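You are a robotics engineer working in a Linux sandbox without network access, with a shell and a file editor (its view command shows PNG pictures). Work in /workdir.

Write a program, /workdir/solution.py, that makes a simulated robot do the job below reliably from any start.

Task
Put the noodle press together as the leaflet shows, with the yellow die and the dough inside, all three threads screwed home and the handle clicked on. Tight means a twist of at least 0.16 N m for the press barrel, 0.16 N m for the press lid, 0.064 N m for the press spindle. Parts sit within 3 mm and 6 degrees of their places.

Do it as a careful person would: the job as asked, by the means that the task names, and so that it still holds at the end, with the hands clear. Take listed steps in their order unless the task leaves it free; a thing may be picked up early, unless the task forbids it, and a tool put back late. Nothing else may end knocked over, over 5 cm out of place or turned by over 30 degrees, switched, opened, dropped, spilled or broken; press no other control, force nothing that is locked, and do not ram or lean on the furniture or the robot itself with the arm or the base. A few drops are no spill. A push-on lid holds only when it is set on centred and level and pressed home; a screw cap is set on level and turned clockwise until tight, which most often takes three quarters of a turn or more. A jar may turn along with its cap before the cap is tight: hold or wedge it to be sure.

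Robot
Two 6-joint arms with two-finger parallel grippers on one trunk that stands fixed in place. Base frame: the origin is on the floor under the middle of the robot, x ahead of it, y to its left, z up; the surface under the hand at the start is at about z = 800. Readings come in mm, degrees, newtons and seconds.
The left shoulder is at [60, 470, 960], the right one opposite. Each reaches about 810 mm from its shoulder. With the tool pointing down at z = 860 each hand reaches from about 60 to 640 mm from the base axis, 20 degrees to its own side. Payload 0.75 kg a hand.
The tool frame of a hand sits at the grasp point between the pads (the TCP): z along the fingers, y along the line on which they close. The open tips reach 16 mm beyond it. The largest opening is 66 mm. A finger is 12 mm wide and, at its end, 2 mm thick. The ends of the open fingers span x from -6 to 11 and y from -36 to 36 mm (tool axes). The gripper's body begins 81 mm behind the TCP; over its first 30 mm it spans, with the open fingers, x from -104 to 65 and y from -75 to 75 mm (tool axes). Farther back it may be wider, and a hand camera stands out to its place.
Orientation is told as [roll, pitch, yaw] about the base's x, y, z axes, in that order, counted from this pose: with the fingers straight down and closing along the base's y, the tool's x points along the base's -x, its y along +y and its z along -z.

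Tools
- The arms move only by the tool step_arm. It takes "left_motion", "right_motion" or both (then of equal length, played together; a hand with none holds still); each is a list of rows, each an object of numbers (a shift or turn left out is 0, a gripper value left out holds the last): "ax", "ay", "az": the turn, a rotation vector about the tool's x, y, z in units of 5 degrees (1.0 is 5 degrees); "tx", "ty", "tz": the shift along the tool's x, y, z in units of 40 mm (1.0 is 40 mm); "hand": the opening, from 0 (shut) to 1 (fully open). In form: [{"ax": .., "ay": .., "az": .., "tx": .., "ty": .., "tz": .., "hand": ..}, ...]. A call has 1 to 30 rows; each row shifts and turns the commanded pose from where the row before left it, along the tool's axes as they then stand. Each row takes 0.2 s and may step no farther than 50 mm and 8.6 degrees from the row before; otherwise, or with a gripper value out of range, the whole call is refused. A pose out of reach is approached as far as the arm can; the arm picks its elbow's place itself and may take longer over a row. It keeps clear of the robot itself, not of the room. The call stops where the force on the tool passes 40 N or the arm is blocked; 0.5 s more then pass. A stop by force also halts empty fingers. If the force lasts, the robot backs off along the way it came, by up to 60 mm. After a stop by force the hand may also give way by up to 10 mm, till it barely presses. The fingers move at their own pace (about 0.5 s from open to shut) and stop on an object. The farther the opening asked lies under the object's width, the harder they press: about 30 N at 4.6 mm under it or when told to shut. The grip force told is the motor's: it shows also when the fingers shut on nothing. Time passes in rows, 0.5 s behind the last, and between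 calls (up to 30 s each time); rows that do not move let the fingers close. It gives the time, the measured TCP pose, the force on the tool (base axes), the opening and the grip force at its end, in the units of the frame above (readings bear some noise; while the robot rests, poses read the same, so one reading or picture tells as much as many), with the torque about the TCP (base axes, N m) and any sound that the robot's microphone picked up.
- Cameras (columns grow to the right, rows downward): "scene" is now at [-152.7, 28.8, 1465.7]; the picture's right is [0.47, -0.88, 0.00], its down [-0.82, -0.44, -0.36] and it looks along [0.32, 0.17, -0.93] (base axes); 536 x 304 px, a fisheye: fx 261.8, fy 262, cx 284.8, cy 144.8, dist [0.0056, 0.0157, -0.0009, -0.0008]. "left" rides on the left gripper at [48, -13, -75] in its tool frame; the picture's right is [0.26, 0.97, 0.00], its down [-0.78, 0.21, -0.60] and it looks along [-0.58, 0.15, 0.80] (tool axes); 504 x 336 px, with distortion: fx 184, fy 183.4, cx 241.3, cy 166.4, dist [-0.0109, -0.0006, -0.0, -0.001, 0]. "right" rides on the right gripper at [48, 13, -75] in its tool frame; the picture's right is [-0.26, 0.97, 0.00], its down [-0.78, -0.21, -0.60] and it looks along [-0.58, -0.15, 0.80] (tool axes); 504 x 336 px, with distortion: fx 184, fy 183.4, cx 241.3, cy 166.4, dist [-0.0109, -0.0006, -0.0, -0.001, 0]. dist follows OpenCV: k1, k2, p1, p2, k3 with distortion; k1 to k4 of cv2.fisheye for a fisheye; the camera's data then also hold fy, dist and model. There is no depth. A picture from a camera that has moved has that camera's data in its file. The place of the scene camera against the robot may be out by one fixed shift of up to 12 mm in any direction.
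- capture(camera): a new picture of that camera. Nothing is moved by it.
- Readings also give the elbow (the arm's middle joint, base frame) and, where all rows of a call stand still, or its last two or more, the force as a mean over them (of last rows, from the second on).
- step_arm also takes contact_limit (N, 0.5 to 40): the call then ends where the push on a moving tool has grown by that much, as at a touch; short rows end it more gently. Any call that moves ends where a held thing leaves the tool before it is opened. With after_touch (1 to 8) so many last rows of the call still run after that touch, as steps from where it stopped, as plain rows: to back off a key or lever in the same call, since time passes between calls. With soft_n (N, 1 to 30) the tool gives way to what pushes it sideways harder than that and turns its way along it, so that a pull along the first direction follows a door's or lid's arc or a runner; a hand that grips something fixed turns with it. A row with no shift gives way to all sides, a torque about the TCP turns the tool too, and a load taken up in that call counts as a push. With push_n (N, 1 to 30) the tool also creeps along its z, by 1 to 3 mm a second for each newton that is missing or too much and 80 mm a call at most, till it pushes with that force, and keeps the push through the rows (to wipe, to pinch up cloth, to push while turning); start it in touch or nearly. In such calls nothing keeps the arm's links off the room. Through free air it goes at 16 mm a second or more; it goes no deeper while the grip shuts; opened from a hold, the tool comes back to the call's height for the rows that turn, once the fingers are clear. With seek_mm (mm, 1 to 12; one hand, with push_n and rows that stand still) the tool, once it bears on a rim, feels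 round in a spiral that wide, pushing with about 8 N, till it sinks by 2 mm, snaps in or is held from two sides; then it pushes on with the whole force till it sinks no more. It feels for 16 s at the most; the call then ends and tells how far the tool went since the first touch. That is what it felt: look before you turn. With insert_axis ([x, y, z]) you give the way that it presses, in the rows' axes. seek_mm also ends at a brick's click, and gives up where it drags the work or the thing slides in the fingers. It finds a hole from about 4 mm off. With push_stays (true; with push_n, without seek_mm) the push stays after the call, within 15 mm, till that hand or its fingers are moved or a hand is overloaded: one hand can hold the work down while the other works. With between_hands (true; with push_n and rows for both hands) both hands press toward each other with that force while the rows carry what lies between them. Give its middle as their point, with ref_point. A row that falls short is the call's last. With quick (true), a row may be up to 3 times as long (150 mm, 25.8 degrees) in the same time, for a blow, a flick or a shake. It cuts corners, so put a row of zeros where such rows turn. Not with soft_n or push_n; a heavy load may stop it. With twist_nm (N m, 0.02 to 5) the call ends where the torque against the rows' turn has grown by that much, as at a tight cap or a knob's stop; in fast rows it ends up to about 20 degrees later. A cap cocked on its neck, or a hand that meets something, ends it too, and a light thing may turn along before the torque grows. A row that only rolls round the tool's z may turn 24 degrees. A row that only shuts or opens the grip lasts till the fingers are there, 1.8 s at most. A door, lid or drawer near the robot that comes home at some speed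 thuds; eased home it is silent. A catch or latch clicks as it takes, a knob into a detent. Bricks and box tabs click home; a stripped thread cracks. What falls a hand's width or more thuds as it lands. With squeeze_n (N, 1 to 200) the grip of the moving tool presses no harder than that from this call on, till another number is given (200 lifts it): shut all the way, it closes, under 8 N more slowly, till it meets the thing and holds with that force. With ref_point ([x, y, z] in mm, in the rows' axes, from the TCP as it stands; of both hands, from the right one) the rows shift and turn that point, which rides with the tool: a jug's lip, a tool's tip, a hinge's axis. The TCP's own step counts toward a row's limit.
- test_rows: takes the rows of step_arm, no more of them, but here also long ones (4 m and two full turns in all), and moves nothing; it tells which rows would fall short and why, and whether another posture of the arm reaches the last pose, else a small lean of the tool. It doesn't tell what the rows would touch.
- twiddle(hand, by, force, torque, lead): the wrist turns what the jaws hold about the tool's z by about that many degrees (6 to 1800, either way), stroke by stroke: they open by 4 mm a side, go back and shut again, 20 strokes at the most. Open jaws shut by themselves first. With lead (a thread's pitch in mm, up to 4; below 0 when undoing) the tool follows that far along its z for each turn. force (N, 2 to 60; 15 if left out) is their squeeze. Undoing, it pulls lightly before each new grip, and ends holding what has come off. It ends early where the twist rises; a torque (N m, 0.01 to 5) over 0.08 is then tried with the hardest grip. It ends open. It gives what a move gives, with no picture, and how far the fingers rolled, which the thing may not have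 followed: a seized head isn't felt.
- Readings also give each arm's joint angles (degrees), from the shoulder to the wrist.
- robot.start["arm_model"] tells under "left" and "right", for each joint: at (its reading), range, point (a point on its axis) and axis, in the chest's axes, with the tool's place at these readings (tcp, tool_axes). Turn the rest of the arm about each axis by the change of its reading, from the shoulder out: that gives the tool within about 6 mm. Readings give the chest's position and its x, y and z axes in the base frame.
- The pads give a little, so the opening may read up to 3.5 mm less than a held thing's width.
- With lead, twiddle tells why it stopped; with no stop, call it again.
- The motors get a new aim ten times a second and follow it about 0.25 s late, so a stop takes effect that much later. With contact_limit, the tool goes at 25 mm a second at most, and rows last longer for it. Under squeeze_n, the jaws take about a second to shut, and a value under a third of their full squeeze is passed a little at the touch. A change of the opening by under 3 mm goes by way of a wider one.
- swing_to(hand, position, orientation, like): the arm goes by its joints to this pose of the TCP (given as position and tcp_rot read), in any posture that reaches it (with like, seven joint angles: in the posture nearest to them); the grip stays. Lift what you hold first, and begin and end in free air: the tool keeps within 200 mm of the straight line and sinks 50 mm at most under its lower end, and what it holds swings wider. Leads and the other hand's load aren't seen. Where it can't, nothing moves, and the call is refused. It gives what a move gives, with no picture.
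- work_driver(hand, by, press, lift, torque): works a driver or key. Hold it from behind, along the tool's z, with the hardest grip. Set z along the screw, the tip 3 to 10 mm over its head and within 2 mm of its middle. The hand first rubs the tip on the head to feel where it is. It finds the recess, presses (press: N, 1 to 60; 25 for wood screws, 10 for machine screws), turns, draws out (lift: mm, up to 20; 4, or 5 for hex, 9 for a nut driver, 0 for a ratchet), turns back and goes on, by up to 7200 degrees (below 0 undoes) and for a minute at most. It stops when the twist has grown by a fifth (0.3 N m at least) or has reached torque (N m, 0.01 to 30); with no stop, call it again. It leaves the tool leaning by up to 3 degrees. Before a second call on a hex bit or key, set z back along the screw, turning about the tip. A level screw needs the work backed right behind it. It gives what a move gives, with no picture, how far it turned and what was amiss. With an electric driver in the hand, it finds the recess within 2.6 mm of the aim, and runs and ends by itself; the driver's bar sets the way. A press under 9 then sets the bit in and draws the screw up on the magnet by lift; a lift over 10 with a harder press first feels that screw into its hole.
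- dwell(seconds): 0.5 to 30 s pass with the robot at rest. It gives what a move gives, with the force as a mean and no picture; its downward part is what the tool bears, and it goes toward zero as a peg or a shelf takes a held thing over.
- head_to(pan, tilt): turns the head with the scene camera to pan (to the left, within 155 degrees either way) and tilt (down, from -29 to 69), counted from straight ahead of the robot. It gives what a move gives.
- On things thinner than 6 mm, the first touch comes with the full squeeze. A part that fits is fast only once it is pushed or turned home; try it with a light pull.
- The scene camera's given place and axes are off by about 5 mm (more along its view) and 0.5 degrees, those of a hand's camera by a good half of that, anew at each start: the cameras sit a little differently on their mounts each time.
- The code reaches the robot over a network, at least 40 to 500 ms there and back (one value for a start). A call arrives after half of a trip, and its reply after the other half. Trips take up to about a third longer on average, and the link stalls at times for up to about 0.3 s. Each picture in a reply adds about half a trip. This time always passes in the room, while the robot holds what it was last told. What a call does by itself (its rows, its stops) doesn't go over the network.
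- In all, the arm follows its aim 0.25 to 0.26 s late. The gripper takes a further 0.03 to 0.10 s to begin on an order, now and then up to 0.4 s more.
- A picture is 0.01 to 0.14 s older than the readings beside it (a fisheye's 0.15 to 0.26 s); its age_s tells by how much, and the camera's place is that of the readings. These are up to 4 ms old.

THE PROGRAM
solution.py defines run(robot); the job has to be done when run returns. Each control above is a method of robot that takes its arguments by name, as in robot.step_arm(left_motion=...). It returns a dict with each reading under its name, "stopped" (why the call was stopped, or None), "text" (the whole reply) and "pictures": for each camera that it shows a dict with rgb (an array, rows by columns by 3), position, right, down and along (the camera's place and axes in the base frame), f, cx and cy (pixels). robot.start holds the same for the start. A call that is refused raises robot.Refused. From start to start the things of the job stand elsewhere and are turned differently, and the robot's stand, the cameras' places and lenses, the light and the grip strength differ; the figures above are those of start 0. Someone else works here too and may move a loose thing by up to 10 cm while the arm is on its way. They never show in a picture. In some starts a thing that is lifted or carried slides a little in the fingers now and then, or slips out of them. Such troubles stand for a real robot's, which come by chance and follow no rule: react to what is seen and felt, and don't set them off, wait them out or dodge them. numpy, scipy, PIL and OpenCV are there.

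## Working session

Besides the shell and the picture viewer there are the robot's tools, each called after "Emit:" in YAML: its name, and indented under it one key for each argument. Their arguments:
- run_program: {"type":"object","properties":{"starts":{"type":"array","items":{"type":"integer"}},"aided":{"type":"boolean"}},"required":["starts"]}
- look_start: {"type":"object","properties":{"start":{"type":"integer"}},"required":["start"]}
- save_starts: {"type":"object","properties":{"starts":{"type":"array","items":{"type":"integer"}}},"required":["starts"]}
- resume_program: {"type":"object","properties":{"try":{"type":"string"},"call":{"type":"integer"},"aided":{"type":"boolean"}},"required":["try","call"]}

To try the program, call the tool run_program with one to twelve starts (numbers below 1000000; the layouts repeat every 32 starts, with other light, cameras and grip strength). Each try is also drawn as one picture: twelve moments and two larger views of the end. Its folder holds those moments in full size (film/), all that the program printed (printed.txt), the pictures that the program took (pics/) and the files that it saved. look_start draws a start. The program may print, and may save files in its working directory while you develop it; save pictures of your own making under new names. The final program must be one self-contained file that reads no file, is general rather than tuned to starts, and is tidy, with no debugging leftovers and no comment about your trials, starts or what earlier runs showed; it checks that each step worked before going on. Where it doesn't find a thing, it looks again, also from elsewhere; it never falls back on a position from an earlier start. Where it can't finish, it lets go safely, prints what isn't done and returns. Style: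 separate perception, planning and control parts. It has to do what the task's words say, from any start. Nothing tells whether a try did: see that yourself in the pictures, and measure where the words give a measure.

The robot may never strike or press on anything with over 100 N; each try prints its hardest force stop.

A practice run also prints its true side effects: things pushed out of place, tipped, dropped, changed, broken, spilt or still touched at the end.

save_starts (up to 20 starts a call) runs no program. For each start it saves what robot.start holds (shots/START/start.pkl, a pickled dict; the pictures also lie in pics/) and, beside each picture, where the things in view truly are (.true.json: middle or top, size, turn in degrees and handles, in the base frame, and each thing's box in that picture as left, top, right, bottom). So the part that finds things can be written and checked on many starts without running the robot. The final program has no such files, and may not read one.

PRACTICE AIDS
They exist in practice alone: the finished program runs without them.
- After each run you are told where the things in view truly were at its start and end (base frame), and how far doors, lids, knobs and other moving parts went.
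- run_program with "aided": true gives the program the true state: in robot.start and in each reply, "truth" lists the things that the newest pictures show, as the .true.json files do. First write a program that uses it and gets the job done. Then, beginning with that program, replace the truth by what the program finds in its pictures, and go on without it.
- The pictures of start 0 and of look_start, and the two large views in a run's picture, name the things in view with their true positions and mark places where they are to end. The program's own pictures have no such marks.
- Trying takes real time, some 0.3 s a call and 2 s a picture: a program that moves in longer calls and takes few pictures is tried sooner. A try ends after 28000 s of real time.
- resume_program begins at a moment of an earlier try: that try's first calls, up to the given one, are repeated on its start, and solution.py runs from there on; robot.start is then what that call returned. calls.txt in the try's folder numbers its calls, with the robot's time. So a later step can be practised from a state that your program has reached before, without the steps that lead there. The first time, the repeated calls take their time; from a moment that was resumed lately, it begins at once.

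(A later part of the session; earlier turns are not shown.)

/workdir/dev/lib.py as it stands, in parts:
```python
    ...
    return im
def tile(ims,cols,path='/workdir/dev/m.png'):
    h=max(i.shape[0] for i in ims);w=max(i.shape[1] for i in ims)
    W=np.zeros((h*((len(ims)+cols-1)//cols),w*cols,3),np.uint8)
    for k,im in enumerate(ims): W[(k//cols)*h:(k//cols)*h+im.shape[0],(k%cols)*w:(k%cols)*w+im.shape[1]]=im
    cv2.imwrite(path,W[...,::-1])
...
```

Emit:
run_program:
  starts: [1012,1013,1014,1015,1016,1017,1018,1019,1020,1021,1022,1023]

```text
start 1012: the program ran to its end; ended at 1021 s after 591 calls; force stops 0; side effects: none; picture: runs/039_start1012/film.png
truly, at the start (base frame, mm): noodle press stand middle [428.0, 71.0, 841.0], turned -91.0 degrees; yellow noodle die middle [608.0, 99.0, 808.0], turned 169.0 degrees; dough log middle [471.0, 216.0, 835.0], turned -173.0 degrees; press piston middle [386.0, 462.0, 812.0], turned 175.0 degrees; press barrel middle [441.0, -330.0, 850.0], turned 99.0 degrees; press lid middle [390.0, -66.0, 825.0], turned -77.0 degrees; press spindle middle [320.0, 47.0, 846.0], turned -3.0 degrees; press handle middle [351.0, -192.0, 826.0], turned -155.0 degrees; blue noodle die middle [374.0, 239.0, 818.0], turned -89.0 degrees; white draining board middle [425.0, -175.0, 820.0], turned -90.0 degrees; white draining board middle [418.0, 315.0, 805.0], turned -89.0 degrees; green noodle die middle [371.0, 389.0, 818.0], turned -89.0 degrees; noodle press leaflet middle [640.0, 435.0, 933.0], turned -90.0 degrees; large folded baking paper sheet middle [632.0, 25.0, 800.0], its own corners [[553.0, -155.0, 800.0], [553.0, -155.0, 800.0], [552.0, 205.0, 800.0], [552.0, 205.0, 800.0]],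 52% lying open; kettle switch middle [753.0, 233.0, 838.0], turned to 0.0 degrees (shut 0.0, open 14.0)
truly, at the end (base frame, mm): noodle press stand middle [394.0, 98.0, 841.0], turned -87.0 degrees; press barrel middle [394.0, 98.0, 920.0], turned 67.0 degrees; press lid middle [394.0, 98.0, 974.0], turned -55.0 degrees; press spindle middle [394.0, 98.0, 1013.0], turned -45.0 degrees; press handle middle [394.0, 98.0, 1061.0], turned 92.0 degrees; green noodle die middle [371.0, 389.0, 818.0], turned -89.0 degrees; white draining board middle [418.0, 315.0, 805.0], turned -89.0 degrees; blue noodle die middle [374.0, 239.0, 818.0], turned -89.0 degrees; noodle press leaflet middle [640.0, 435.0, 933.0], turned -90.0 degrees; dish cloth middle [199.0, 775.0, 811.0], its own corners [[146.0, 809.0, 801.0], [131.0, 741.0, 803.0], [226.0, 664.0, 803.0], [305.0, 872.0, 801.0]], 51% lying open
truly, parts that move: kettle switch turns from 0 (shut) to 14 (open) degrees: 0 at the start, 0 to 0 on the way, 0 at the end; kettle lid turns from 0 (shut) to 82 (open) degrees: -0 at the start, -0 to -0 on the way, -0 at the end; kitchen scale tare button slides from 0 (shut) to 2 (open) mm: -0 at the start, -0 to -0 on the way, -0 at the end; top drawer slides from 0 (shut) to 595 (open) mm: 0 at the start, 0 to 0 on the way, 0 at the end; second drawer slides from 0 (shut) to 595 (open) mm: 0 at the start, 0 to 0 on the way, 0 at the end; carton flap turns from 0 (shut) to 170 (open) degrees: 0 at the start, 0 to 0 on the way, 0 at the end; left wide cupboard door turns from 0 (shut) to 108 (open) degrees: 0 at the start, 0 to 0 on the way, 0 at the end; right wide cupboard door turns from 0 (shut) to 108 (open) degrees: 0 at the start, 0 to 0 on the way, 0 at the end
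The press is put together.

start 1013: the program ran to its end; ended at 1049 s after 542 calls; force stops 0; side effects: torn sheet was pushed out of place; picture: runs/039_start1013/film.png
truly, at the start (base frame, mm): noodle press stand middle [312.0, 109.0, 841.0], turned -83.0 degrees; yellow noodle die middle [387.0, 409.0, 818.0], turned -68.0 degrees; dough log middle [382.0, 547.0, 820.0], turned -176.0 degrees; press piston middle [215.0, 267.0, 817.0], turned -129.0 degrees; press barrel middle [490.0, 84.0, 850.0], turned -169.0 degrees; press lid middle [382.0, -61.0, 825.0], turned 108.0 degrees; press spindle middle [216.0, -193.0, 846.0], turned 143.0 degrees; press handle middle [360.0, -292.0, 816.0], turned 152.0 degrees; noodle press leaflet middle [540.0, 485.0, 933.0], turned -90.0 degrees; white draining board middle [335.0, -123.0, 820.0], turned -91.0 degrees; white draining board middle [322.0, 380.0, 805.0], turned -86.0 degrees; green noodle die middle [272.0, 452.0, 818.0], turned -86.0 degrees; blue noodle die middle [282.0, 302.0, 818.0], turned -86.0 degrees; kettle lid middle [751.0, 334.0, 1015.0], turned to -0.0 degrees (shut 0.0, open 82.0); large folded baking paper sheet middle [532.0, 75.0, 800.0], its own corners [[453.0, -105.0, 800.0], [453.0, -105.0, 800.0], [452.0, 255.0, 800.0], [452.0, 255.0, 800.0]], 52% lying open; kettle middle [750.0, 306.0, 914.0], turned -90.0 degrees
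truly, at the end (base frame, mm): noodle press stand middle [312.0, 109.0, 841.0], turned -83.0 degrees; press barrel middle [312.0, 109.0, 920.0], turned -165.0 degrees; press lid middle [312.0, 109.0, 974.0], turned 100.0 degrees; press spindle middle [312.0, 109.0, 1013.0], turned 108.0 degrees; press handle middle [312.0, 109.0, 1061.0], turned -83.0 degrees; green noodle die middle [272.0, 452.0, 818.0], turned -86.0 degrees; white draining board middle [322.0, 380.0, 805.0], turned -86.0 degrees; blue noodle die middle [282.0, 302.0, 818.0], turned -86.0 degrees; noodle press leaflet middle [540.0, 485.0, 933.0], turned -90.0 degrees; large folded baking paper sheet middle [395.0, 271.0, 838.0], its own corners [[482.0, 235.0, 800.0], [373.0, 75.0, 882.0], [256.0, 402.0, 810.0], [257.0, 399.0, 810.0]], 50% lying open
truly, parts that move: kettle lid turns from 0 (shut) to 82 (open) degrees: -0 at the start, -0 to -0 on the way, -0 at the end; kitchen scale tare button slides from 0 (shut) to 2 (open) mm: -0 at the start, -0 to -0 on the way, -0 at the end; kettle switch turns from 0 (shut) to 14 (open) degrees: 0 at the start, 0 to 0 on the way, 0 at the end; carton flap turns from 0 (shut) to 170 (open) degrees: 0 at the start, 0 to 0 on the way, 0 at the end
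lid: the fingers met something on the way to it
handle: the press is not where it was
The press is put together.

start 1014: the program ran to its end; ended at 1055 s after 583 calls; force stops 0; side effects: none; picture: runs/039_start1014/film.png
truly, at the start (base frame, mm): noodle press stand middle [340.0, 56.0, 841.0], turned -91.0 degrees; yellow noodle die middle [395.0, 197.0, 813.0], turned 10.0 degrees; dough log middle [391.0, 291.0, 835.0], turned -174.0 degrees; press piston middle [503.0, 59.0, 812.0], turned 137.0 degrees; press barrel middle [374.0, -114.0, 860.0], turned -156.0 degrees; press lid middle [389.0, -209.0, 825.0], turned 53.0 degrees; press spindle middle [539.0, 19.0, 811.0], turned 163.0 degrees; press handle middle [276.0, -261.0, 826.0], turned 51.0 degrees; blue noodle die middle [331.0, 249.0, 818.0], turned -90.0 degrees; white draining board middle [363.0, -190.0, 820.0], turned -89.0 degrees; white draining board middle [376.0, 324.0, 805.0], turned -90.0 degrees; green noodle die middle [331.0, 399.0, 818.0], turned -90.0 degrees; large folded baking paper sheet middle [583.0, 26.0, 800.0], its own corners [[505.0, -155.0, 800.0], [505.0, -155.0, 800.0], [500.0, 205.0, 800.0], [500.0, 205.0, 800.0]], 52% lying open
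truly, at the end (base frame, mm): noodle press stand middle [339.0, 57.0, 841.0], turned -91.0 degrees; press barrel middle [339.0, 57.0, 920.0], turned -125.0 degrees; press lid middle [339.0, 57.0, 974.0], turned -129.0 degrees; press spindle middle [339.0, 57.0, 1013.0], turned 164.0 degrees; press handle middle [339.0, 57.0, 1061.0], turned -91.0 degrees; green noodle die middle [331.0, 399.0, 818.0], turned -90.0 degrees; white draining board middle [376.0, 324.0, 805.0], turned -90.0 degrees; blue noodle die middle [331.0, 249.0, 818.0], turned -90.0 degrees; noodle press leaflet middle [590.0, 435.0, 933.0], turned -90.0 degrees; white draining board middle [363.0, -190.0, 820.0], turned -89.0 degrees
truly, parts that move: kettle switch turns from 0 (shut) to 14 (open) degrees: 0 at the start, 0 to 0 on the way, 0 at the end; kitchen scale tare button slides from 0 (shut) to 2 (open) mm: -0 at the start, -0 to -0 on the way, -0 at the end; top drawer slides from 0 (shut) to 595 (open) mm: 0 at the start, 0 to 0 on the way, 0 at the end; kettle lid turns from 0 (shut) to 82 (open) degrees: -0 at the start, -0 to -0 on the way, -0 at the end; right wide cupboard door turns from 0 (shut) to 108 (open) degrees: 0 at the start, 0 to 0 on the way, 0 at the end; second drawer slides from 0 (shut) to 595 (open) mm: 0 at the start, 0 to 0 on the way, 0 at the end
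The press is put together.

start 1015: the program ran to its end; ended at 1009 s after 555 calls; force stops 0; side effects: none; picture: runs/039_start1015/film.png
truly, at the start (base frame, mm): noodle press stand middle [421.0, 56.0, 841.0], turned -8.0 degrees; yellow noodle die middle [433.0, 202.0, 808.0], turned -171.0 degrees; dough log middle [482.0, 403.0, 835.0], turned 110.0 degrees; press piston middle [459.0, 339.0, 822.0], turned 93.0 degrees; press barrel middle [565.0, -13.0, 850.0], turned -96.0 degrees; press lid middle [502.0, -219.0, 825.0], turned 154.0 degrees; press spindle middle [487.0, -74.0, 856.0], turned -73.0 degrees; press handle middle [431.0, -270.0, 826.0], turned 94.0 degrees; blue noodle die middle [357.0, 285.0, 818.0], turned -90.0 degrees; white draining board middle [403.0, 359.0, 805.0], turned -90.0 degrees; green noodle die middle [358.0, 435.0, 818.0], turned -90.0 degrees; white draining board middle [425.0, -175.0, 820.0], turned -90.0 degrees; noodle press leaflet middle [640.0, 435.0, 933.0], turned -90.0 degrees; large folded baking paper sheet middle [632.0, 25.0, 800.0], its own corners [[553.0, -155.0, 800.0], [553.0, -155.0, 800.0], [552.0, 205.0, 800.0], [552.0, 205.0, 800.0]], 52% lying open
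truly, at the end (base frame, mm): noodle press stand middle [391.0, 86.0, 841.0], turned -7.0 degrees; press barrel middle [391.0, 86.0, 920.0], turned 175.0 degrees; press lid middle [391.0, 86.0, 974.0], turned -92.0 degrees; press spindle middle [391.0, 86.0, 1013.0], turned -149.0 degrees; press handle middle [391.0, 86.0, 1061.0], turned 174.0 degrees; green noodle die middle [358.0, 435.0, 818.0], turned -90.0 degrees; white draining board middle [403.0, 359.0, 805.0], turned -90.0 degrees; blue noodle die middle [357.0, 285.0, 818.0], turned -90.0 degrees; noodle press leaflet middle [640.0, 435.0, 933.0], turned -90.0 degrees
truly, parts that move: kettle switch turns from 0 (shut) to 14 (open) degrees: 0 at the start, 0 to 0 on the way, 0 at the end; kettle lid turns from 0 (shut) to 82 (open) degrees: -0 at the start, -0 to -0 on the way, -0 at the end; kitchen scale tare button slides from 0 (shut) to 2 (open) mm: -0 at the start, -0 to -0 on the way, -0 at the end; left wide cupboard door turns from 0 (shut) to 108 (open) degrees: 0 at the start, 0 to 0 on the way, 0 at the end; top drawer slides from 0 (shut) to 595 (open) mm: 0 at the start, 0 to 0 on the way, 0 at the end; right wide cupboard door turns from 0 (shut) to 108 (open) degrees: 0 at the start, 0 to 0 on the way, 0 at the end
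The press is put together.

start 1016: the program ran to its end; ended at 986 s after 522 calls; force stops 0; side effects: none; picture: runs/039_start1016/film.png
truly, at the start (base frame, mm): noodle press stand middle [435.0, 120.0, 841.0], turned -90.0 degrees; yellow noodle die middle [326.0, 119.0, 808.0], turned -82.0 degrees; dough log middle [479.0, 389.0, 835.0], turned -114.0 degrees; press piston middle [590.0, 66.0, 812.0], turned 79.0 degrees; press barrel middle [413.0, -207.0, 860.0], turned 137.0 degrees; press lid middle [467.0, -111.0, 825.0], turned -136.0 degrees; press spindle middle [489.0, 240.0, 846.0], turned -96.0 degrees; press handle middle [309.0, -195.0, 816.0], turned -95.0 degrees; white draining board middle [445.0, -110.0, 820.0], turned -89.0 degrees; blue noodle die middle [378.0, 305.0, 818.0], turned -88.0 degrees; green noodle die middle [373.0, 455.0, 818.0], turned -88.0 degrees; white draining board middle [420.0, 381.0, 805.0], turned -88.0 degrees; large folded baking paper sheet middle [632.0, 75.0, 800.0], its own corners [[553.0, -105.0, 800.0], [553.0, -105.0, 800.0], [552.0, 255.0, 800.0], [552.0, 255.0, 800.0]], 52% lying open
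truly, at the end (base frame, mm): noodle press stand middle [377.0, 124.0, 841.0], turned -93.0 degrees; press barrel middle [377.0, 124.0, 920.0], turned 80.0 degrees; press lid middle [377.0, 124.0, 974.0], turned 127.0 degrees; press spindle middle [377.0, 124.0, 1013.0], turned -51.0 degrees; press handle middle [377.0, 124.0, 1061.0], turned 87.0 degrees; green noodle die middle [373.0, 455.0, 818.0], turned -88.0 degrees; blue noodle die middle [378.0, 305.0, 818.0], turned -88.0 degrees; white draining board middle [420.0, 381.0, 805.0], turned -88.0 degrees; noodle press leaflet middle [640.0, 485.0, 933.0], turned -90.0 degrees
truly, parts that move: kettle switch turns from 0 (shut) to 14 (open) degrees: 0 at the start, 0 to 0 on the way, 0 at the end; kettle lid turns from 0 (shut) to 82 (open) degrees: -0 at the start, -0 to -0 on the way, -0 at the end; kitchen scale tare button slides from 0 (shut) to 2 (open) mm: -0 at the start, -0 to -0 on the way, -0 at the end; right wide cupboard door turns from 0 (shut) to 108 (open) degrees: 0 at the start, 0 to 0 on the way, 0 at the end; top drawer slides from 0 (shut) to 595 (open) mm: 0 at the start, 0 to 0 on the way, 0 at the end; second drawer slides from 0 (shut) to 595 (open) mm: 0 at the start, 0 to 0 on the way, 0 at the end; left wide cupboard door turns from 0 (shut) to 108 (open) degrees: 0 at the start, 0 to 0 on the way, 0 at the end
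The press is put together.

start 1017: the program ran to its end; ended at 1277 s after 587 calls; force stops 0; side effects: none; picture: runs/039_start1017/film.png
truly, at the start (base frame, mm): noodle press stand middle [479.0, 63.0, 841.0], turned -93.0 degrees; yellow noodle die middle [363.0, 265.0, 814.0], turned 87.0 degrees; dough log middle [483.0, 231.0, 835.0], turned -80.0 degrees; press piston middle [399.0, 342.0, 822.0], turned -162.0 degrees; press barrel middle [475.0, -368.0, 850.0], turned 135.0 degrees; press lid middle [554.0, -205.0, 825.0], turned -127.0 degrees; press spindle middle [365.0, -13.0, 846.0], turned -3.0 degrees; press handle middle [381.0, -220.0, 826.0], turned -98.0 degrees; blue noodle die middle [423.0, 268.0, 818.0], turned -91.0 degrees; white draining board middle [469.0, 342.0, 805.0], turned -91.0 degrees; white draining board middle [475.0, -175.0, 820.0], turned -90.0 degrees; green noodle die middle [426.0, 418.0, 818.0], turned -91.0 degrees
truly, at the end (base frame, mm): noodle press stand middle [372.0, 163.0, 840.0], turned -97.0 degrees; press barrel middle [369.0, 163.0, 919.0], turned 104.0 degrees; press lid middle [368.0, 163.0, 972.0], turned -167.0 degrees; press spindle middle [367.0, 163.0, 1011.0], turned 96.0 degrees; press handle middle [366.0, 163.0, 1060.0], turned 83.0 degrees; green noodle die middle [427.0, 433.0, 818.0], turned -95.0 degrees; blue noodle die middle [414.0, 284.0, 818.0], turned -95.0 degrees; white draining board middle [465.0, 354.0, 805.0], turned -95.0 degrees; dish cloth middle [249.0, 775.0, 811.0], its own corners [[196.0, 809.0, 801.0], [181.0, 741.0, 803.0], [276.0, 664.0, 803.0], [355.0, 872.0, 801.0]], 51% lying open
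truly, parts that move: kettle switch turns from 0 (shut) to 14 (open) degrees: 0 at the start, 0 to 0 on the way, 0 at the end; kettle lid turns from 0 (shut) to 82 (open) degrees: -0 at the start, -0 to -0 on the way, -0 at the end; kitchen scale tare button slides from 0 (shut) to 2 (open) mm: -0 at the start, -0 to -0 on the way, -0 at the end; left wide cupboard door turns from 0 (shut) to 108 (open) degrees: 0 at the start, 0 to 0 on the way, 0 at the end; top drawer slides from 0 (shut) to 595 (open) mm: 0 at the start, 0 to 0 on the way, 0 at the end; second drawer slides from 0 (shut) to 595 (open) mm: 0 at the start, 0 to 0 on the way, 0 at the end; right wide cupboard door turns from 0 (shut) to 108 (open) degrees: 0 at the start, 0 to 0 on the way, 0 at the end
handle: it does not go on
The press is put together.

start 1018: the program ran to its end; ended at 1185 s after 689 calls; force stops 0; side effects: none; picture: runs/039_start1018/film.png
truly, at the start (base frame, mm): noodle press stand middle [335.0, 120.0, 841.0], turned -90.0 degrees; yellow noodle die middle [237.0, 358.0, 818.0], turned 151.0 degrees; dough log middle [216.0, 146.0, 825.0], turned -152.0 degrees; press piston middle [473.0, 98.0, 812.0], turned 111.0 degrees; press barrel middle [508.0, 223.0, 850.0], turned -166.0 degrees; press lid middle [263.0, -49.0, 823.0], turned -136.0 degrees; press spindle middle [566.0, 121.0, 811.0], turned -23.0 degrees; press handle middle [252.0, -205.0, 826.0], turned -96.0 degrees; white draining board middle [341.0, -159.0, 820.0], turned -97.0 degrees; blue noodle die middle [280.0, 290.0, 818.0], turned -90.0 degrees; white draining board middle [325.0, 365.0, 805.0], turned -90.0 degrees; green noodle die middle [280.0, 440.0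, 818.0], turned -90.0 degrees; large folded baking paper sheet middle [533.0, 75.0, 800.0], its own corners [[454.0, -105.0, 800.0], [454.0, -105.0, 800.0], [452.0, 255.0, 800.0], [452.0, 255.0, 800.0]], 52% lying open; noodle press leaflet middle [533.0, 503.0, 933.0], turned -90.0 degrees
truly, at the end (base frame, mm): noodle press stand middle [335.0, 120.0, 841.0], turned -90.0 degrees; press barrel middle [335.0, 120.0, 920.0], turned 3.0 degrees; press lid middle [335.0, 120.0, 974.0], turned -167.0 degrees; press spindle middle [335.0, 120.0, 1013.0], turned -121.0 degrees; press handle middle [335.0, 120.0, 1061.0], turned 89.0 degrees; green noodle die middle [280.0, 440.0, 818.0], turned -90.0 degrees; white draining board middle [325.0, 365.0, 805.0], turned -90.0 degrees; blue noodle die middle [280.0, 290.0, 818.0], turned -90.0 degrees; noodle press leaflet middle [533.0, 503.0, 933.0], turned -90.0 degrees
truly, parts that move: kitchen scale tare button slides from 0 (shut) to 2 (open) mm: -0 at the start, -0 to -0 on the way, -0 at the end; kettle switch turns from 0 (shut) to 14 (open) degrees: 0 at the start, 0 to 0 on the way, 0 at the end; kettle lid turns from 0 (shut) to 82 (open) degrees: -0 at the start, -0 to -0 on the way, -0 at the end
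lid: it does not go on
The press is put together.

start 1019: the program ran to its end; ended at 997 s after 574 calls; force stops 0; side effects: none; picture: runs/039_start1019/film.png
truly, at the start (base frame, mm): noodle press stand middle [318.0, 169.0, 841.0], turned -46.0 degrees; yellow noodle die middle [318.0, 413.0, 818.0], turned -137.0 degrees; dough log middle [402.0, 337.0, 835.0], turned 15.0 degrees; press piston middle [214.0, 372.0, 818.0], turned 173.0 degrees; press barrel middle [360.0, -28.0, 860.0], turned -37.0 degrees; press lid middle [413.0, -115.0, 825.0], turned 85.0 degrees; press spindle middle [221.0, -122.0, 846.0], turned 135.0 degrees; press handle middle [329.0, -148.0, 826.0], turned -67.0 degrees; white draining board middle [325.0, -75.0, 820.0], turned -90.0 degrees; blue noodle die middle [280.0, 340.0, 818.0], turned -90.0 degrees; white draining board middle [325.0, 415.0, 805.0], turned -90.0 degrees; large folded baking paper sheet middle [532.0, 125.0, 800.0], its own corners [[453.0, -55.0, 800.0], [453.0, -55.0, 800.0], [452.0, 305.0, 800.0], [452.0, 305.0, 800.0]], 52% lying open; green noodle die middle [280.0, 490.0, 818.0], turned -90.0 degrees; unwrapped baking paper roll middle [665.0, -115.0, 825.0], turned 0.0 degrees
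truly, at the end (base frame, mm): noodle press stand middle [317.0, 170.0, 841.0], turned -46.0 degrees; press barrel middle [317.0, 170.0, 920.0], turned 5.0 degrees; press lid middle [317.0, 170.0, 974.0], turned 56.0 degrees; press spindle middle [317.0, 170.0, 1013.0], turned -178.0 degrees; press handle middle [317.0, 170.0, 1061.0], turned 141.0 degrees; green noodle die middle [280.0, 490.0, 818.0], turned -90.0 degrees; white draining board middle [325.0, 415.0, 805.0], turned -90.0 degrees; blue noodle die middle [280.0, 340.0, 818.0], turned -90.0 degrees; noodle press leaflet middle [540.0, 535.0, 933.0], turned -90.0 degrees
truly, parts that move: kitchen scale tare button slides from 0 (shut) to 2 (open) mm: -0 at the start, -0 to -0 on the way, -0 at the end; kettle switch turns from 0 (shut) to 14 (open) degrees: 0 at the start, 0 to 0 on the way, 0 at the end; kettle lid turns from 0 (shut) to 82 (open) degrees: -0 at the start, -0 to -0 on the way, -0 at the end
The press is put together.

start 1020: the program ran to its end; ended at 1158 s after 511 calls; force stops 0; side effects: none; picture: runs/039_start1020/film.png
truly, at the start (base frame, mm): noodle press stand middle [382.0, 68.0, 841.0], turned 0.0 degrees; yellow noodle die middle [376.0, 197.0, 814.0], turned 68.0 degrees; dough log middle [380.0, 296.0, 835.0], turned 165.0 degrees; press piston middle [252.0, 293.0, 817.0], turned 46.0 degrees; press barrel middle [326.0, -150.0, 860.0], turned 90.0 degrees; press lid middle [446.0, -283.0, 821.0], turned 17.0 degrees; press spindle middle [278.0, -327.0, 846.0], turned -37.0 degrees; press handle middle [440.0, -171.0, 826.0], turned 20.0 degrees; white draining board middle [353.0, -154.0, 820.0], turned -90.0 degrees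; blue noodle die middle [317.0, 253.0, 818.0], turned -96.0 degrees; white draining board middle [370.0, 323.0, 805.0], turned -96.0 degrees; large folded baking paper sheet middle [582.0, 25.0, 800.0], its own corners [[503.0, -155.0, 800.0], [503.0, -155.0, 800.0], [502.0, 205.0, 800.0], [502.0, 205.0, 800.0]], 52% lying open; green noodle die middle [334.0, 402.0, 818.0], turned -96.0 degrees
truly, at the end (base frame, mm): noodle press stand middle [325.0, 67.0, 841.0], turned 2.0 degrees; press barrel middle [325.0, 67.0, 920.0], turned 51.0 degrees; press lid middle [325.0, 67.0, 974.0], turned 87.0 degrees; press spindle middle [325.0, 67.0, 1013.0], turned -124.0 degrees; press handle middle [325.0, 67.0, 1061.0], turned 48.0 degrees; green noodle die middle [334.0, 402.0, 818.0], turned -96.0 degrees; white draining board middle [370.0, 323.0, 805.0], turned -96.0 degrees; blue noodle die middle [317.0, 253.0, 818.0], turned -96.0 degrees; noodle press leaflet middle [590.0, 435.0, 933.0], turned -90.0 degrees
truly, parts that move: kitchen scale tare button slides from 0 (shut) to 2 (open) mm: -0 at the start, -0 to -0 on the way, -0 at the end; kettle switch turns from 0 (shut) to 14 (open) degrees: 0 at the start, 0 to 0 on the way, 0 at the end; kettle lid turns from 0 (shut) to 82 (open) degrees: -0 at the start, -0 to -0 on the way, -0 at the end; top drawer slides from 0 (shut) to 595 (open) mm: 0 at the start, 0 to 0 on the way, 0 at the end; left wide cupboard door turns from 0 (shut) to 108 (open) degrees: 0 at the start, 0 to 0 on the way, 0 at the end; second drawer slides from 0 (shut) to 595 (open) mm: 0 at the start, 0 to 0 on the way, 0 at the end
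The press is put together.

start 1021: the program ran to its end; ended at 970 s after 525 calls; force stops 0; side effects: none; picture: runs/039_start1021/film.png
truly, at the start (base frame, mm): noodle press stand middle [434.0, 107.0, 841.0], turned -90.0 degrees; yellow noodle die middle [488.0, 235.0, 814.0], turned -109.0 degrees; dough log middle [343.0, 369.0, 835.0], turned -170.0 degrees; press piston middle [491.0, 438.0, 822.0], turned 79.0 degrees; press barrel middle [539.0, -311.0, 826.0], turned -165.0 degrees; press lid middle [409.0, -250.0, 823.0], turned -99.0 degrees; press spindle middle [318.0, 172.0, 846.0], turned 124.0 degrees; press handle middle [354.0, -112.0, 826.0], turned 68.0 degrees; white draining board middle [436.0, -125.0, 820.0], turned -94.0 degrees; blue noodle die middle [383.0, 287.0, 818.0], turned -92.0 degrees; white draining board middle [430.0, 361.0, 805.0], turned -92.0 degrees; green noodle die middle [387.0, 437.0, 818.0], turned -92.0 degrees
truly, at the end (base frame, mm): noodle press stand middle [394.0, 92.0, 841.0], turned -92.0 degrees; press barrel middle [394.0, 92.0, 920.0], turned 71.0 degrees; press lid middle [394.0, 92.0, 974.0], turned 70.0 degrees; press spindle middle [394.0, 92.0, 1013.0], turned 140.0 degrees; press handle middle [394.0, 92.0, 1061.0], turned 89.0 degrees; green noodle die middle [387.0, 437.0, 818.0], turned -92.0 degrees; blue noodle die middle [383.0, 287.0, 818.0], turned -92.0 degrees; white draining board middle [430.0, 361.0, 805.0], turned -92.0 degrees; noodle press leaflet middle [640.0, 485.0, 933.0], turned -90.0 degrees
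truly, parts that move: kitchen scale tare button slides from 0 (shut) to 2 (open) mm: -0 at the start, -0 to -0 on the way, -0 at the end; kettle switch turns from 0 (shut) to 14 (open) degrees: 0 at the start, 0 to 0 on the way, 0 at the end; kettle lid turns from 0 (shut) to 82 (open) degrees: -0 at the start, -0 to -0 on the way, -0 at the end; top drawer slides from 0 (shut) to 595 (open) mm: 0 at the start, 0 to 0 on the way, 0 at the end; carton flap turns from 0 (shut) to 170 (open) degrees: 0 at the start, 0 to 0 on the way, 0 at the end; front dust tab turns from 0 (shut) to 150 (open) degrees: -0 at the start, -0 to -0 on the way, -0 at the end; second drawer slides from 0 (shut) to 595 (open) mm: 0 at the start, 0 to 0 on the way, 0 at the end; left wide cupboard door turns from 0 (shut) to 108 (open) degrees: 0 at the start, 0 to 0 on the way, 0 at the end
The press is put together.

start 1022: the program ran to its end; ended at 1410 s after 663 calls; force stops 0; side effects: none; picture: runs/039_start1022/film.png
truly, at the start (base frame, mm): noodle press stand middle [468.0, 54.0, 841.0], turned 16.0 degrees; yellow noodle die middle [366.0, 186.0, 808.0], turned 177.0 degrees; dough log middle [532.0, 234.0, 835.0], turned 7.0 degrees; press piston middle [501.0, 415.0, 822.0], turned -159.0 degrees; press barrel middle [386.0, -187.0, 860.0], turned 161.0 degrees; press lid middle [655.0, -303.0, 815.0], turned 104.0 degrees; press spindle middle [457.0, -166.0, 856.0], turned 92.0 degrees; press handle middle [528.0, -307.0, 816.0], turned -74.0 degrees; white draining board middle [475.0, -175.0, 820.0], turned -90.0 degrees; blue noodle die middle [430.0, 272.0, 818.0], turned -91.0 degrees; white draining board middle [476.0, 347.0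, 805.0], turned -91.0 degrees; green noodle die middle [432.0, 422.0, 818.0], turned -91.0 degrees
truly, at the end (base frame, mm): noodle press stand middle [435.0, 124.0, 841.0], turned 14.0 degrees; press barrel middle [435.0, 124.0, 920.0], turned -126.0 degrees; press lid middle [435.0, 124.0, 974.0], turned 92.0 degrees; press spindle middle [435.0, 124.0, 1013.0], turned 115.0 degrees; press handle middle [435.0, 124.0, 1061.0], turned -166.0 degrees; green noodle die middle [432.0, 422.0, 818.0], turned -91.0 degrees; blue noodle die middle [430.0, 272.0, 818.0], turned -91.0 degrees; white draining board middle [476.0, 347.0, 805.0], turned -91.0 degrees; dish cloth middle [249.0, 775.0, 811.0], its own corners [[196.0, 809.0, 801.0], [181.0, 741.0, 803.0], [276.0, 664.0, 803.0], [355.0, 872.0, 801.0]], 51% lying open
truly, parts that move: kettle switch turns from 0 (shut) to 14 (open) degrees: 0 at the start, 0 to 0 on the way, 0 at the end; kettle lid turns from 0 (shut) to 82 (open) degrees: -0 at the start, -0 to -0 on the way, -0 at the end; top drawer slides from 0 (shut) to 595 (open) mm: 0 at the start, 0 to 0 on the way, 0 at the end; carton flap turns from 0 (shut) to 170 (open) degrees: 0 at the start, 0 to 0 on the way, 0 at the end; kitchen scale tare button slides from 0 (shut) to 2 (open) mm: -0 at the start, -0 to -0 on the way, -0 at the end; right wide cupboard door turns from 0 (shut) to 108 (open) degrees: 0 at the start, 0 to 0 on the way, 0 at the end; left wide cupboard door turns from 0 (shut) to 108 (open) degrees: 0 at the start, 0 to 0 on the way, 0 at the end; second drawer slides from 0 (shut) to 595 (open) mm: 0 at the start, 0 to 0 on the way, 0 at the end
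spindle: the fingers met something on the way to it
The press is put together.

start 1023: the program ran to its end; ended at 949 s after 523 calls; force stops 0; side effects: none; picture: runs/039_start1023/film.png
truly, at the start (base frame, mm): noodle press stand middle [353.0, 93.0, 841.0], turned -177.0 degrees; yellow noodle die middle [310.0, 415.0, 818.0], turned -36.0 degrees; dough log middle [495.0, 122.0, 825.0], turned 171.0 degrees; press piston middle [360.0, 220.0, 812.0], turned -15.0 degrees; press barrel middle [372.0, -37.0, 860.0], turned 168.0 degrees; press lid middle [486.0, -135.0, 822.0], turned 93.0 degrees; press spindle middle [257.0, -184.0, 846.0], turned 28.0 degrees; press handle middle [335.0, -142.0, 826.0], turned -57.0 degrees; white draining board middle [375.0, -125.0, 820.0], turned -90.0 degrees; blue noodle die middle [330.0, 337.0, 818.0], turned -90.0 degrees; large folded baking paper sheet middle [583.0, 75.0, 800.0], its own corners [[503.0, -105.0, 800.0], [503.0, -105.0, 800.0], [502.0, 255.0, 800.0], [502.0, 255.0, 800.0]], 52% lying open; white draining board middle [375.0, 412.0, 805.0], turned -90.0 degrees; unwrapped baking paper roll middle [715.0, -165.0, 825.0], turned 0.0 degrees
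truly, at the end (base frame, mm): noodle press stand middle [353.0, 92.0, 841.0], turned -177.0 degrees; press barrel middle [353.0, 92.0, 920.0], turned 132.0 degrees; press lid middle [353.0, 92.0, 974.0], turned 125.0 degrees; press spindle middle [353.0, 92.0, 1013.0], turned 52.0 degrees; press handle middle [353.0, 92.0, 1061.0], turned 3.0 degrees; green noodle die middle [331.0, 487.0, 818.0], turned -90.0 degrees; blue noodle die middle [330.0, 337.0, 818.0], turned -90.0 degrees; white draining board middle [375.0, 412.0, 805.0], turned -90.0 degrees; noodle press leaflet middle [590.0, 485.0, 933.0], turned -90.0 degrees
truly, parts that move: kitchen scale tare button slides from 0 (shut) to 2 (open) mm: -0 at the start, -0 to -0 on the way, -0 at the end; kettle switch turns from 0 (shut) to 14 (open) degrees: 0 at the start, 0 to 0 on the way, 0 at the end; left wide cupboard door turns from 0 (shut) to 108 (open) degrees: 0 at the start, 0 to 0 on the way, 0 at the end; top drawer slides from 0 (shut) to 595 (open) mm: 0 at the start, 0 to 0 on the way, 0 at the end; right wide cupboard door turns from 0 (shut) to 108 (open) degrees: 0 at the start, 0 to 0 on the way, 0 at the end; second drawer slides from 0 (shut) to 595 (open) mm: 0 at the start, 0 to 0 on the way, 0 at the end; kettle lid turns from 0 (shut) to 82 (open) degrees: -0 at the start, -0 to -0 on the way, -0 at the end
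The press is put together.
```

View /workdir/runs/039_start1013/film.png

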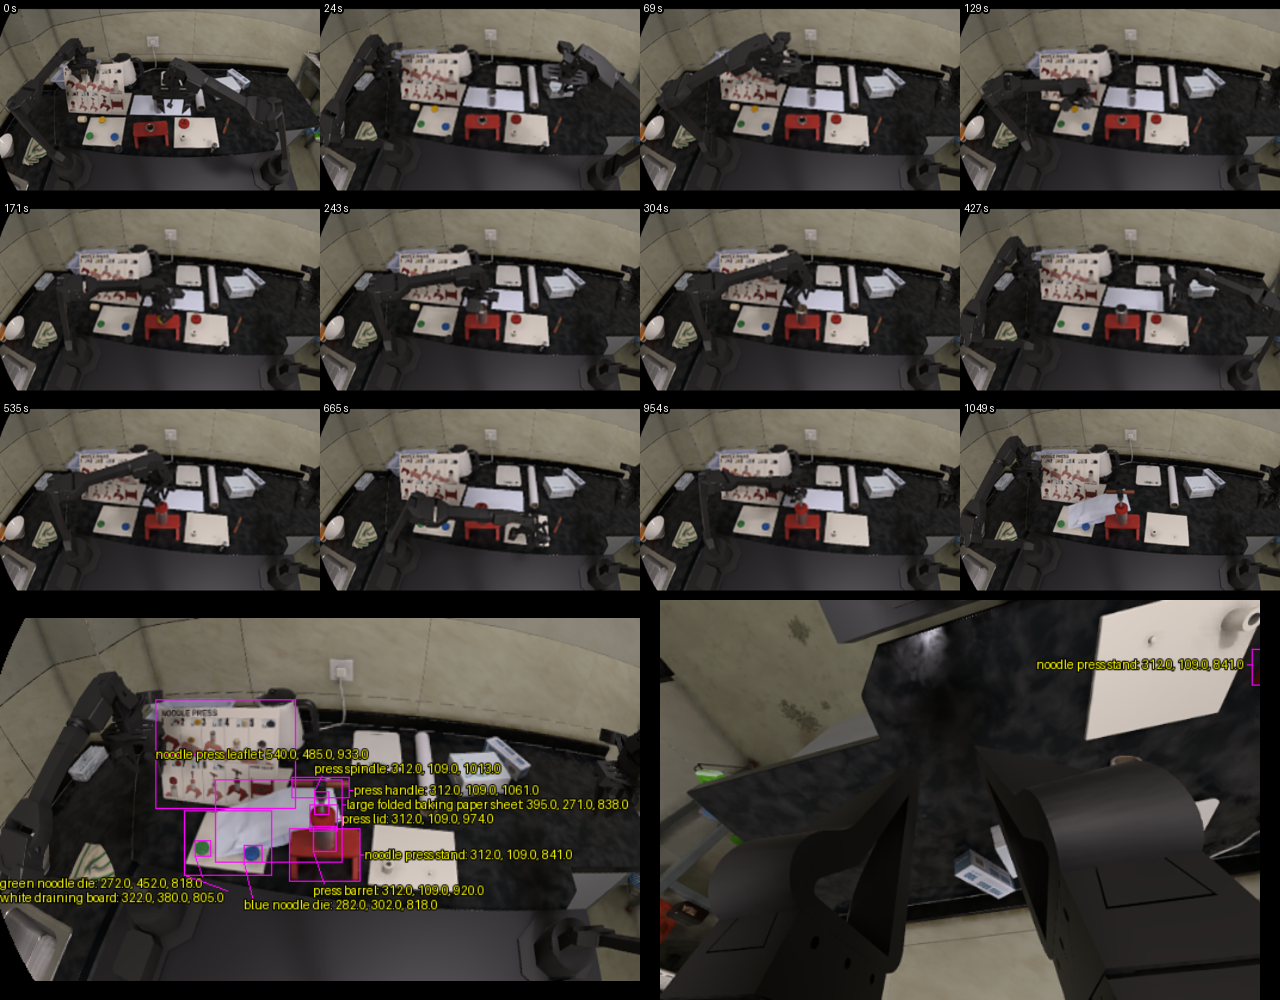

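View /workdir/runs/039_start1017/film.png

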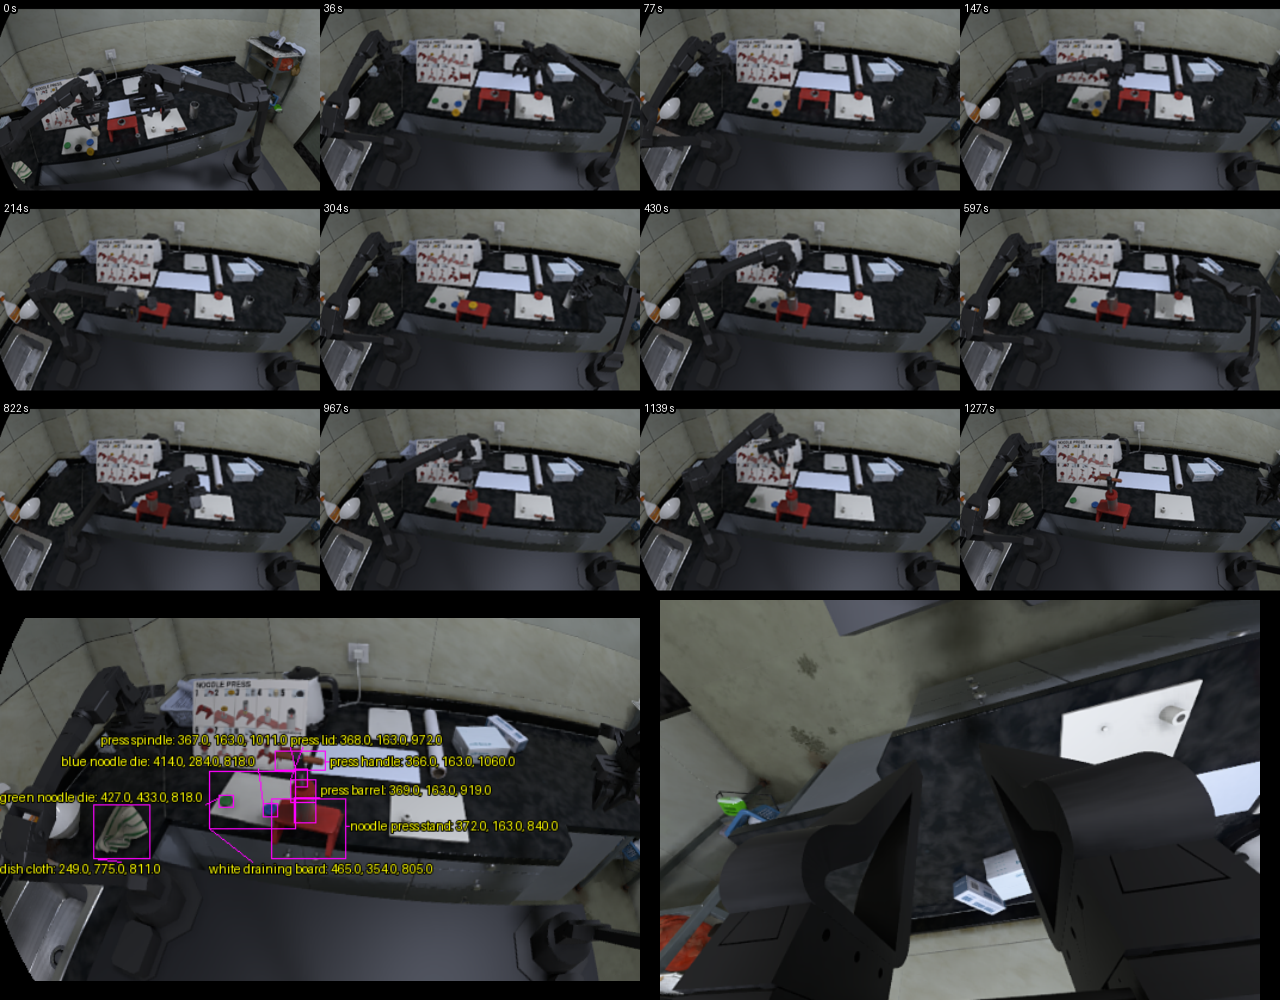

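```bash
cd /workdir; ls runs/039_start1013 | head; ls runs/039_start1013/pics | wc -l; ls runs/039_start1013/pics | head -5; head -5 runs/039_start1013/calls.txt | cut -c1-250; ls runs/039_start1013/film
```

```text
calls.txt
film
film.png
pics
printed.txt
solution.py
262
000_left.json
000_left.png
000_right.json
000_right.png
000_scene.json
1 1.6 s dwell
2 1.7 s capture
3 1.8 s capture
4 4.9 s step_arm
5 9.3 s step_arm
00_0s.png
01_24s.png
02_69s.png
03_129s.png
04_171s.png
05_243s.png
06_304s.png
07_427s.png
08_535s.png
09_665s.png
10_954s.png
11_1049s.png
```

```bash
cd /workdir; cat > dev/pp.py <<'EOF'
"""pp.py RUN from to [step]: montage of a run's own pictures"""
import sys,glob,cv2,numpy as np,os
fs=sorted(glob.glob(f'/workdir/runs/{sys.argv[1]}/pics/*.png')); a,b=int(sys.argv[2]),int(sys.argv[3]); st=int(sys.argv[4]) if len(sys.argv)>4 else 1
fs=fs[a:b if b else None:st]; ims=[]
for f in fs:
    im=cv2.resize(cv2.imread(f),(336,224),interpolation=cv2.INTER_AREA); im=(255*(im/255.)**.75).astype(np.uint8)
    cv2.putText(im,os.path.basename(f)[:-4],(4,16),0,.5,(0,255,255),1); ims.append(im)
while len(ims)%4: ims.append(0*ims[0])
cv2.imwrite('/workdir/dev/m.png',np.vstack([np.hstack(ims[i:i+4]) for i in range(0,len(ims),4)]))
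EOF
python3 dev/pp.py 039_start1013 -24 0; grep -n capture runs/039_start1013/calls.txt | tail -24 | cut -d: -f2 | tr '\n' ';'
```

```text
449 824.7 s capture;452 858.0 s capture;460 866.9 s capture;463 881.9 s capture;471 893.6 s capture;473 898.0 s capture;478 935.5 s capture;485 943.6 s capture;487 954.1 s capture;495 965.8 s capture;497 969.9 s capture;500 976.2 s capture;508 984.9 s capture;510 988.8 s capture;512 992.4 s capture;514 995.4 s capture;518 1004.0 s capture;521 1013.1 s capture;523 1016.9 s capture;525 1020.3 s capture;529 1024.9 s capture;532 1029.4 s capture;535 1034.8 s capture;541 1043.7 s capture;
```

View /workdir/dev/m.png

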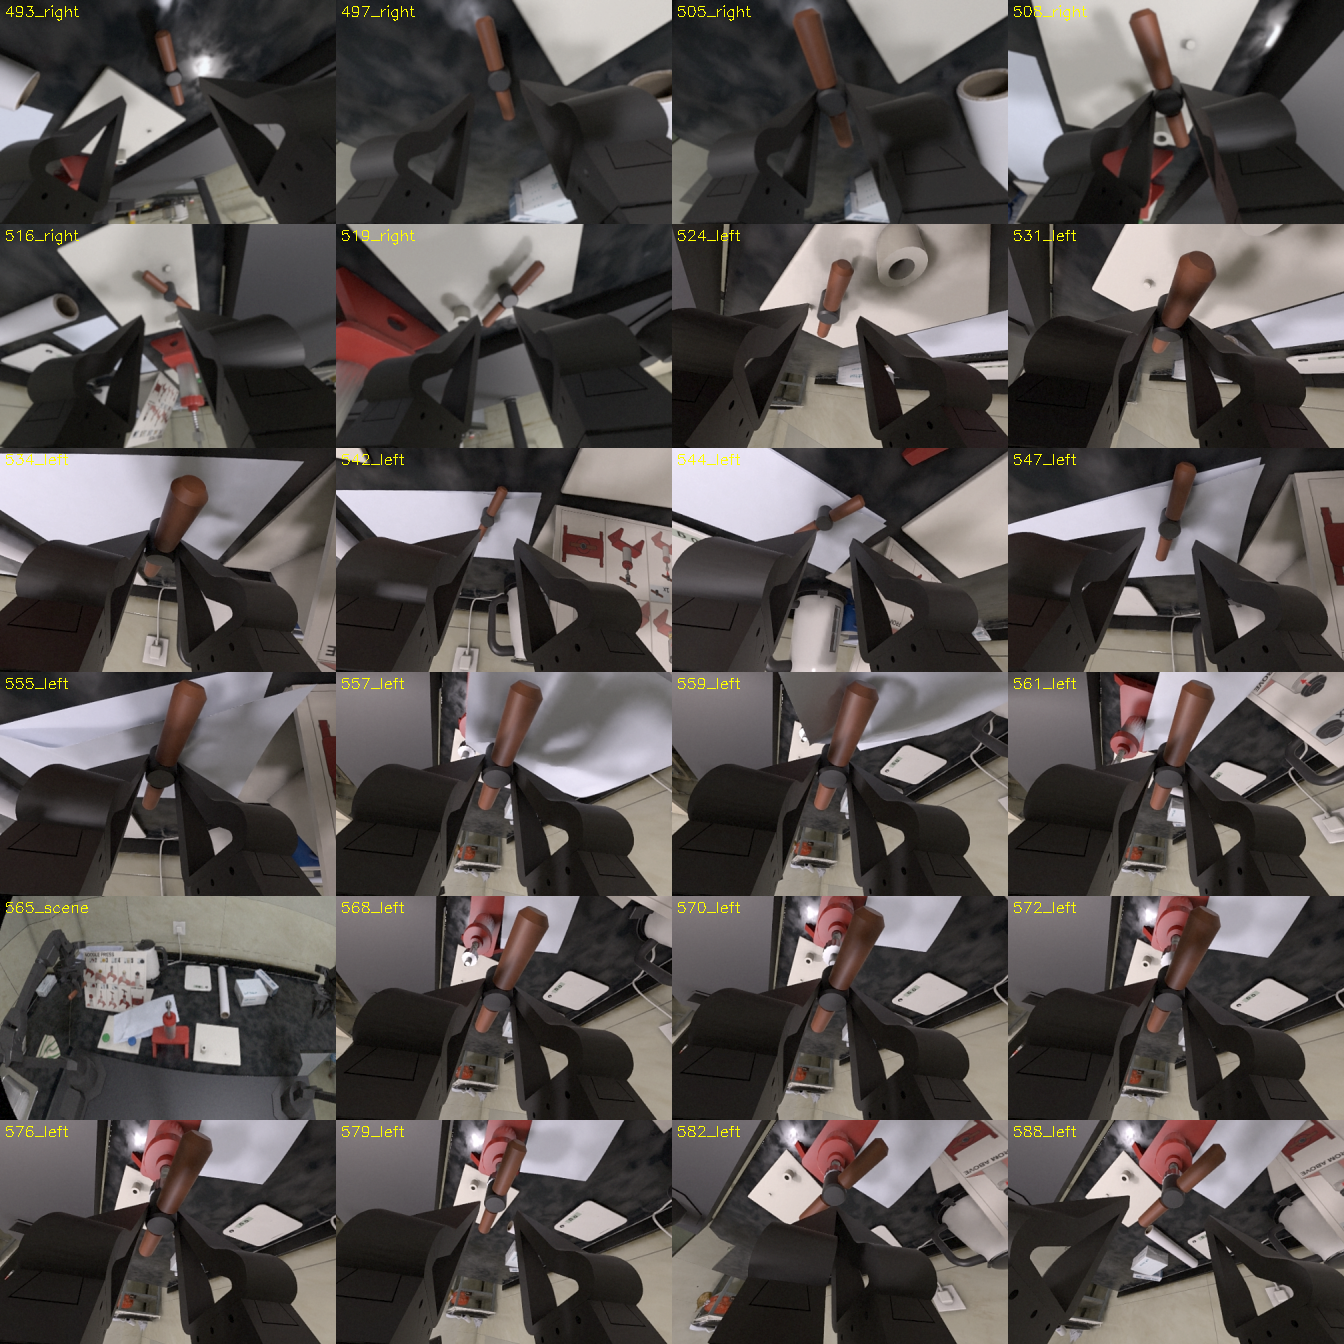

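```bash
cd /workdir; python3 dev/pp.py 039_start1017 21 45; grep capture runs/039_start1017/calls.txt | sed -n 19,42p | tr '\n' ';'; for r in runs/03[1-8]_start*; do e=$(grep -m1 -o "edge [0-9]*" $r/log.txt); grep -h "resting_place" $r/log.txt | sed 's/\[/ /; s/\]/ /' | awk -v e="${e#edge }" -v r=$(basename $r) '{ if ($2-e>235) print r, "edge",e, $2,$3,$4 }'; done; grep -h resting_place runs/03[1-8]_start*/log.txt | wc -l
```

```text
42 101.0 s capture;44 107.2 s capture;46 116.0 s capture;49 150.9 s capture;51 156.1 s capture;53 161.2 s capture;55 166.5 s capture;67 186.7 s capture;69 191.2 s capture;71 197.4 s capture;75 224.9 s capture;83 238.5 s capture;85 245.4 s capture;87 248.0 s capture;97 260.9 s capture;100 264.9 s capture;103 274.4 s capture;105 282.6 s capture;108 292.8 s capture;116 304.9 s capture;118 312.2 s capture;120 314.7 s capture;126 323.1 s capture;129 328.0 s capture;033_start114 edge 192 492. 44. 825.8
038_start209 edge 192 492. 152. 860.1
96
```

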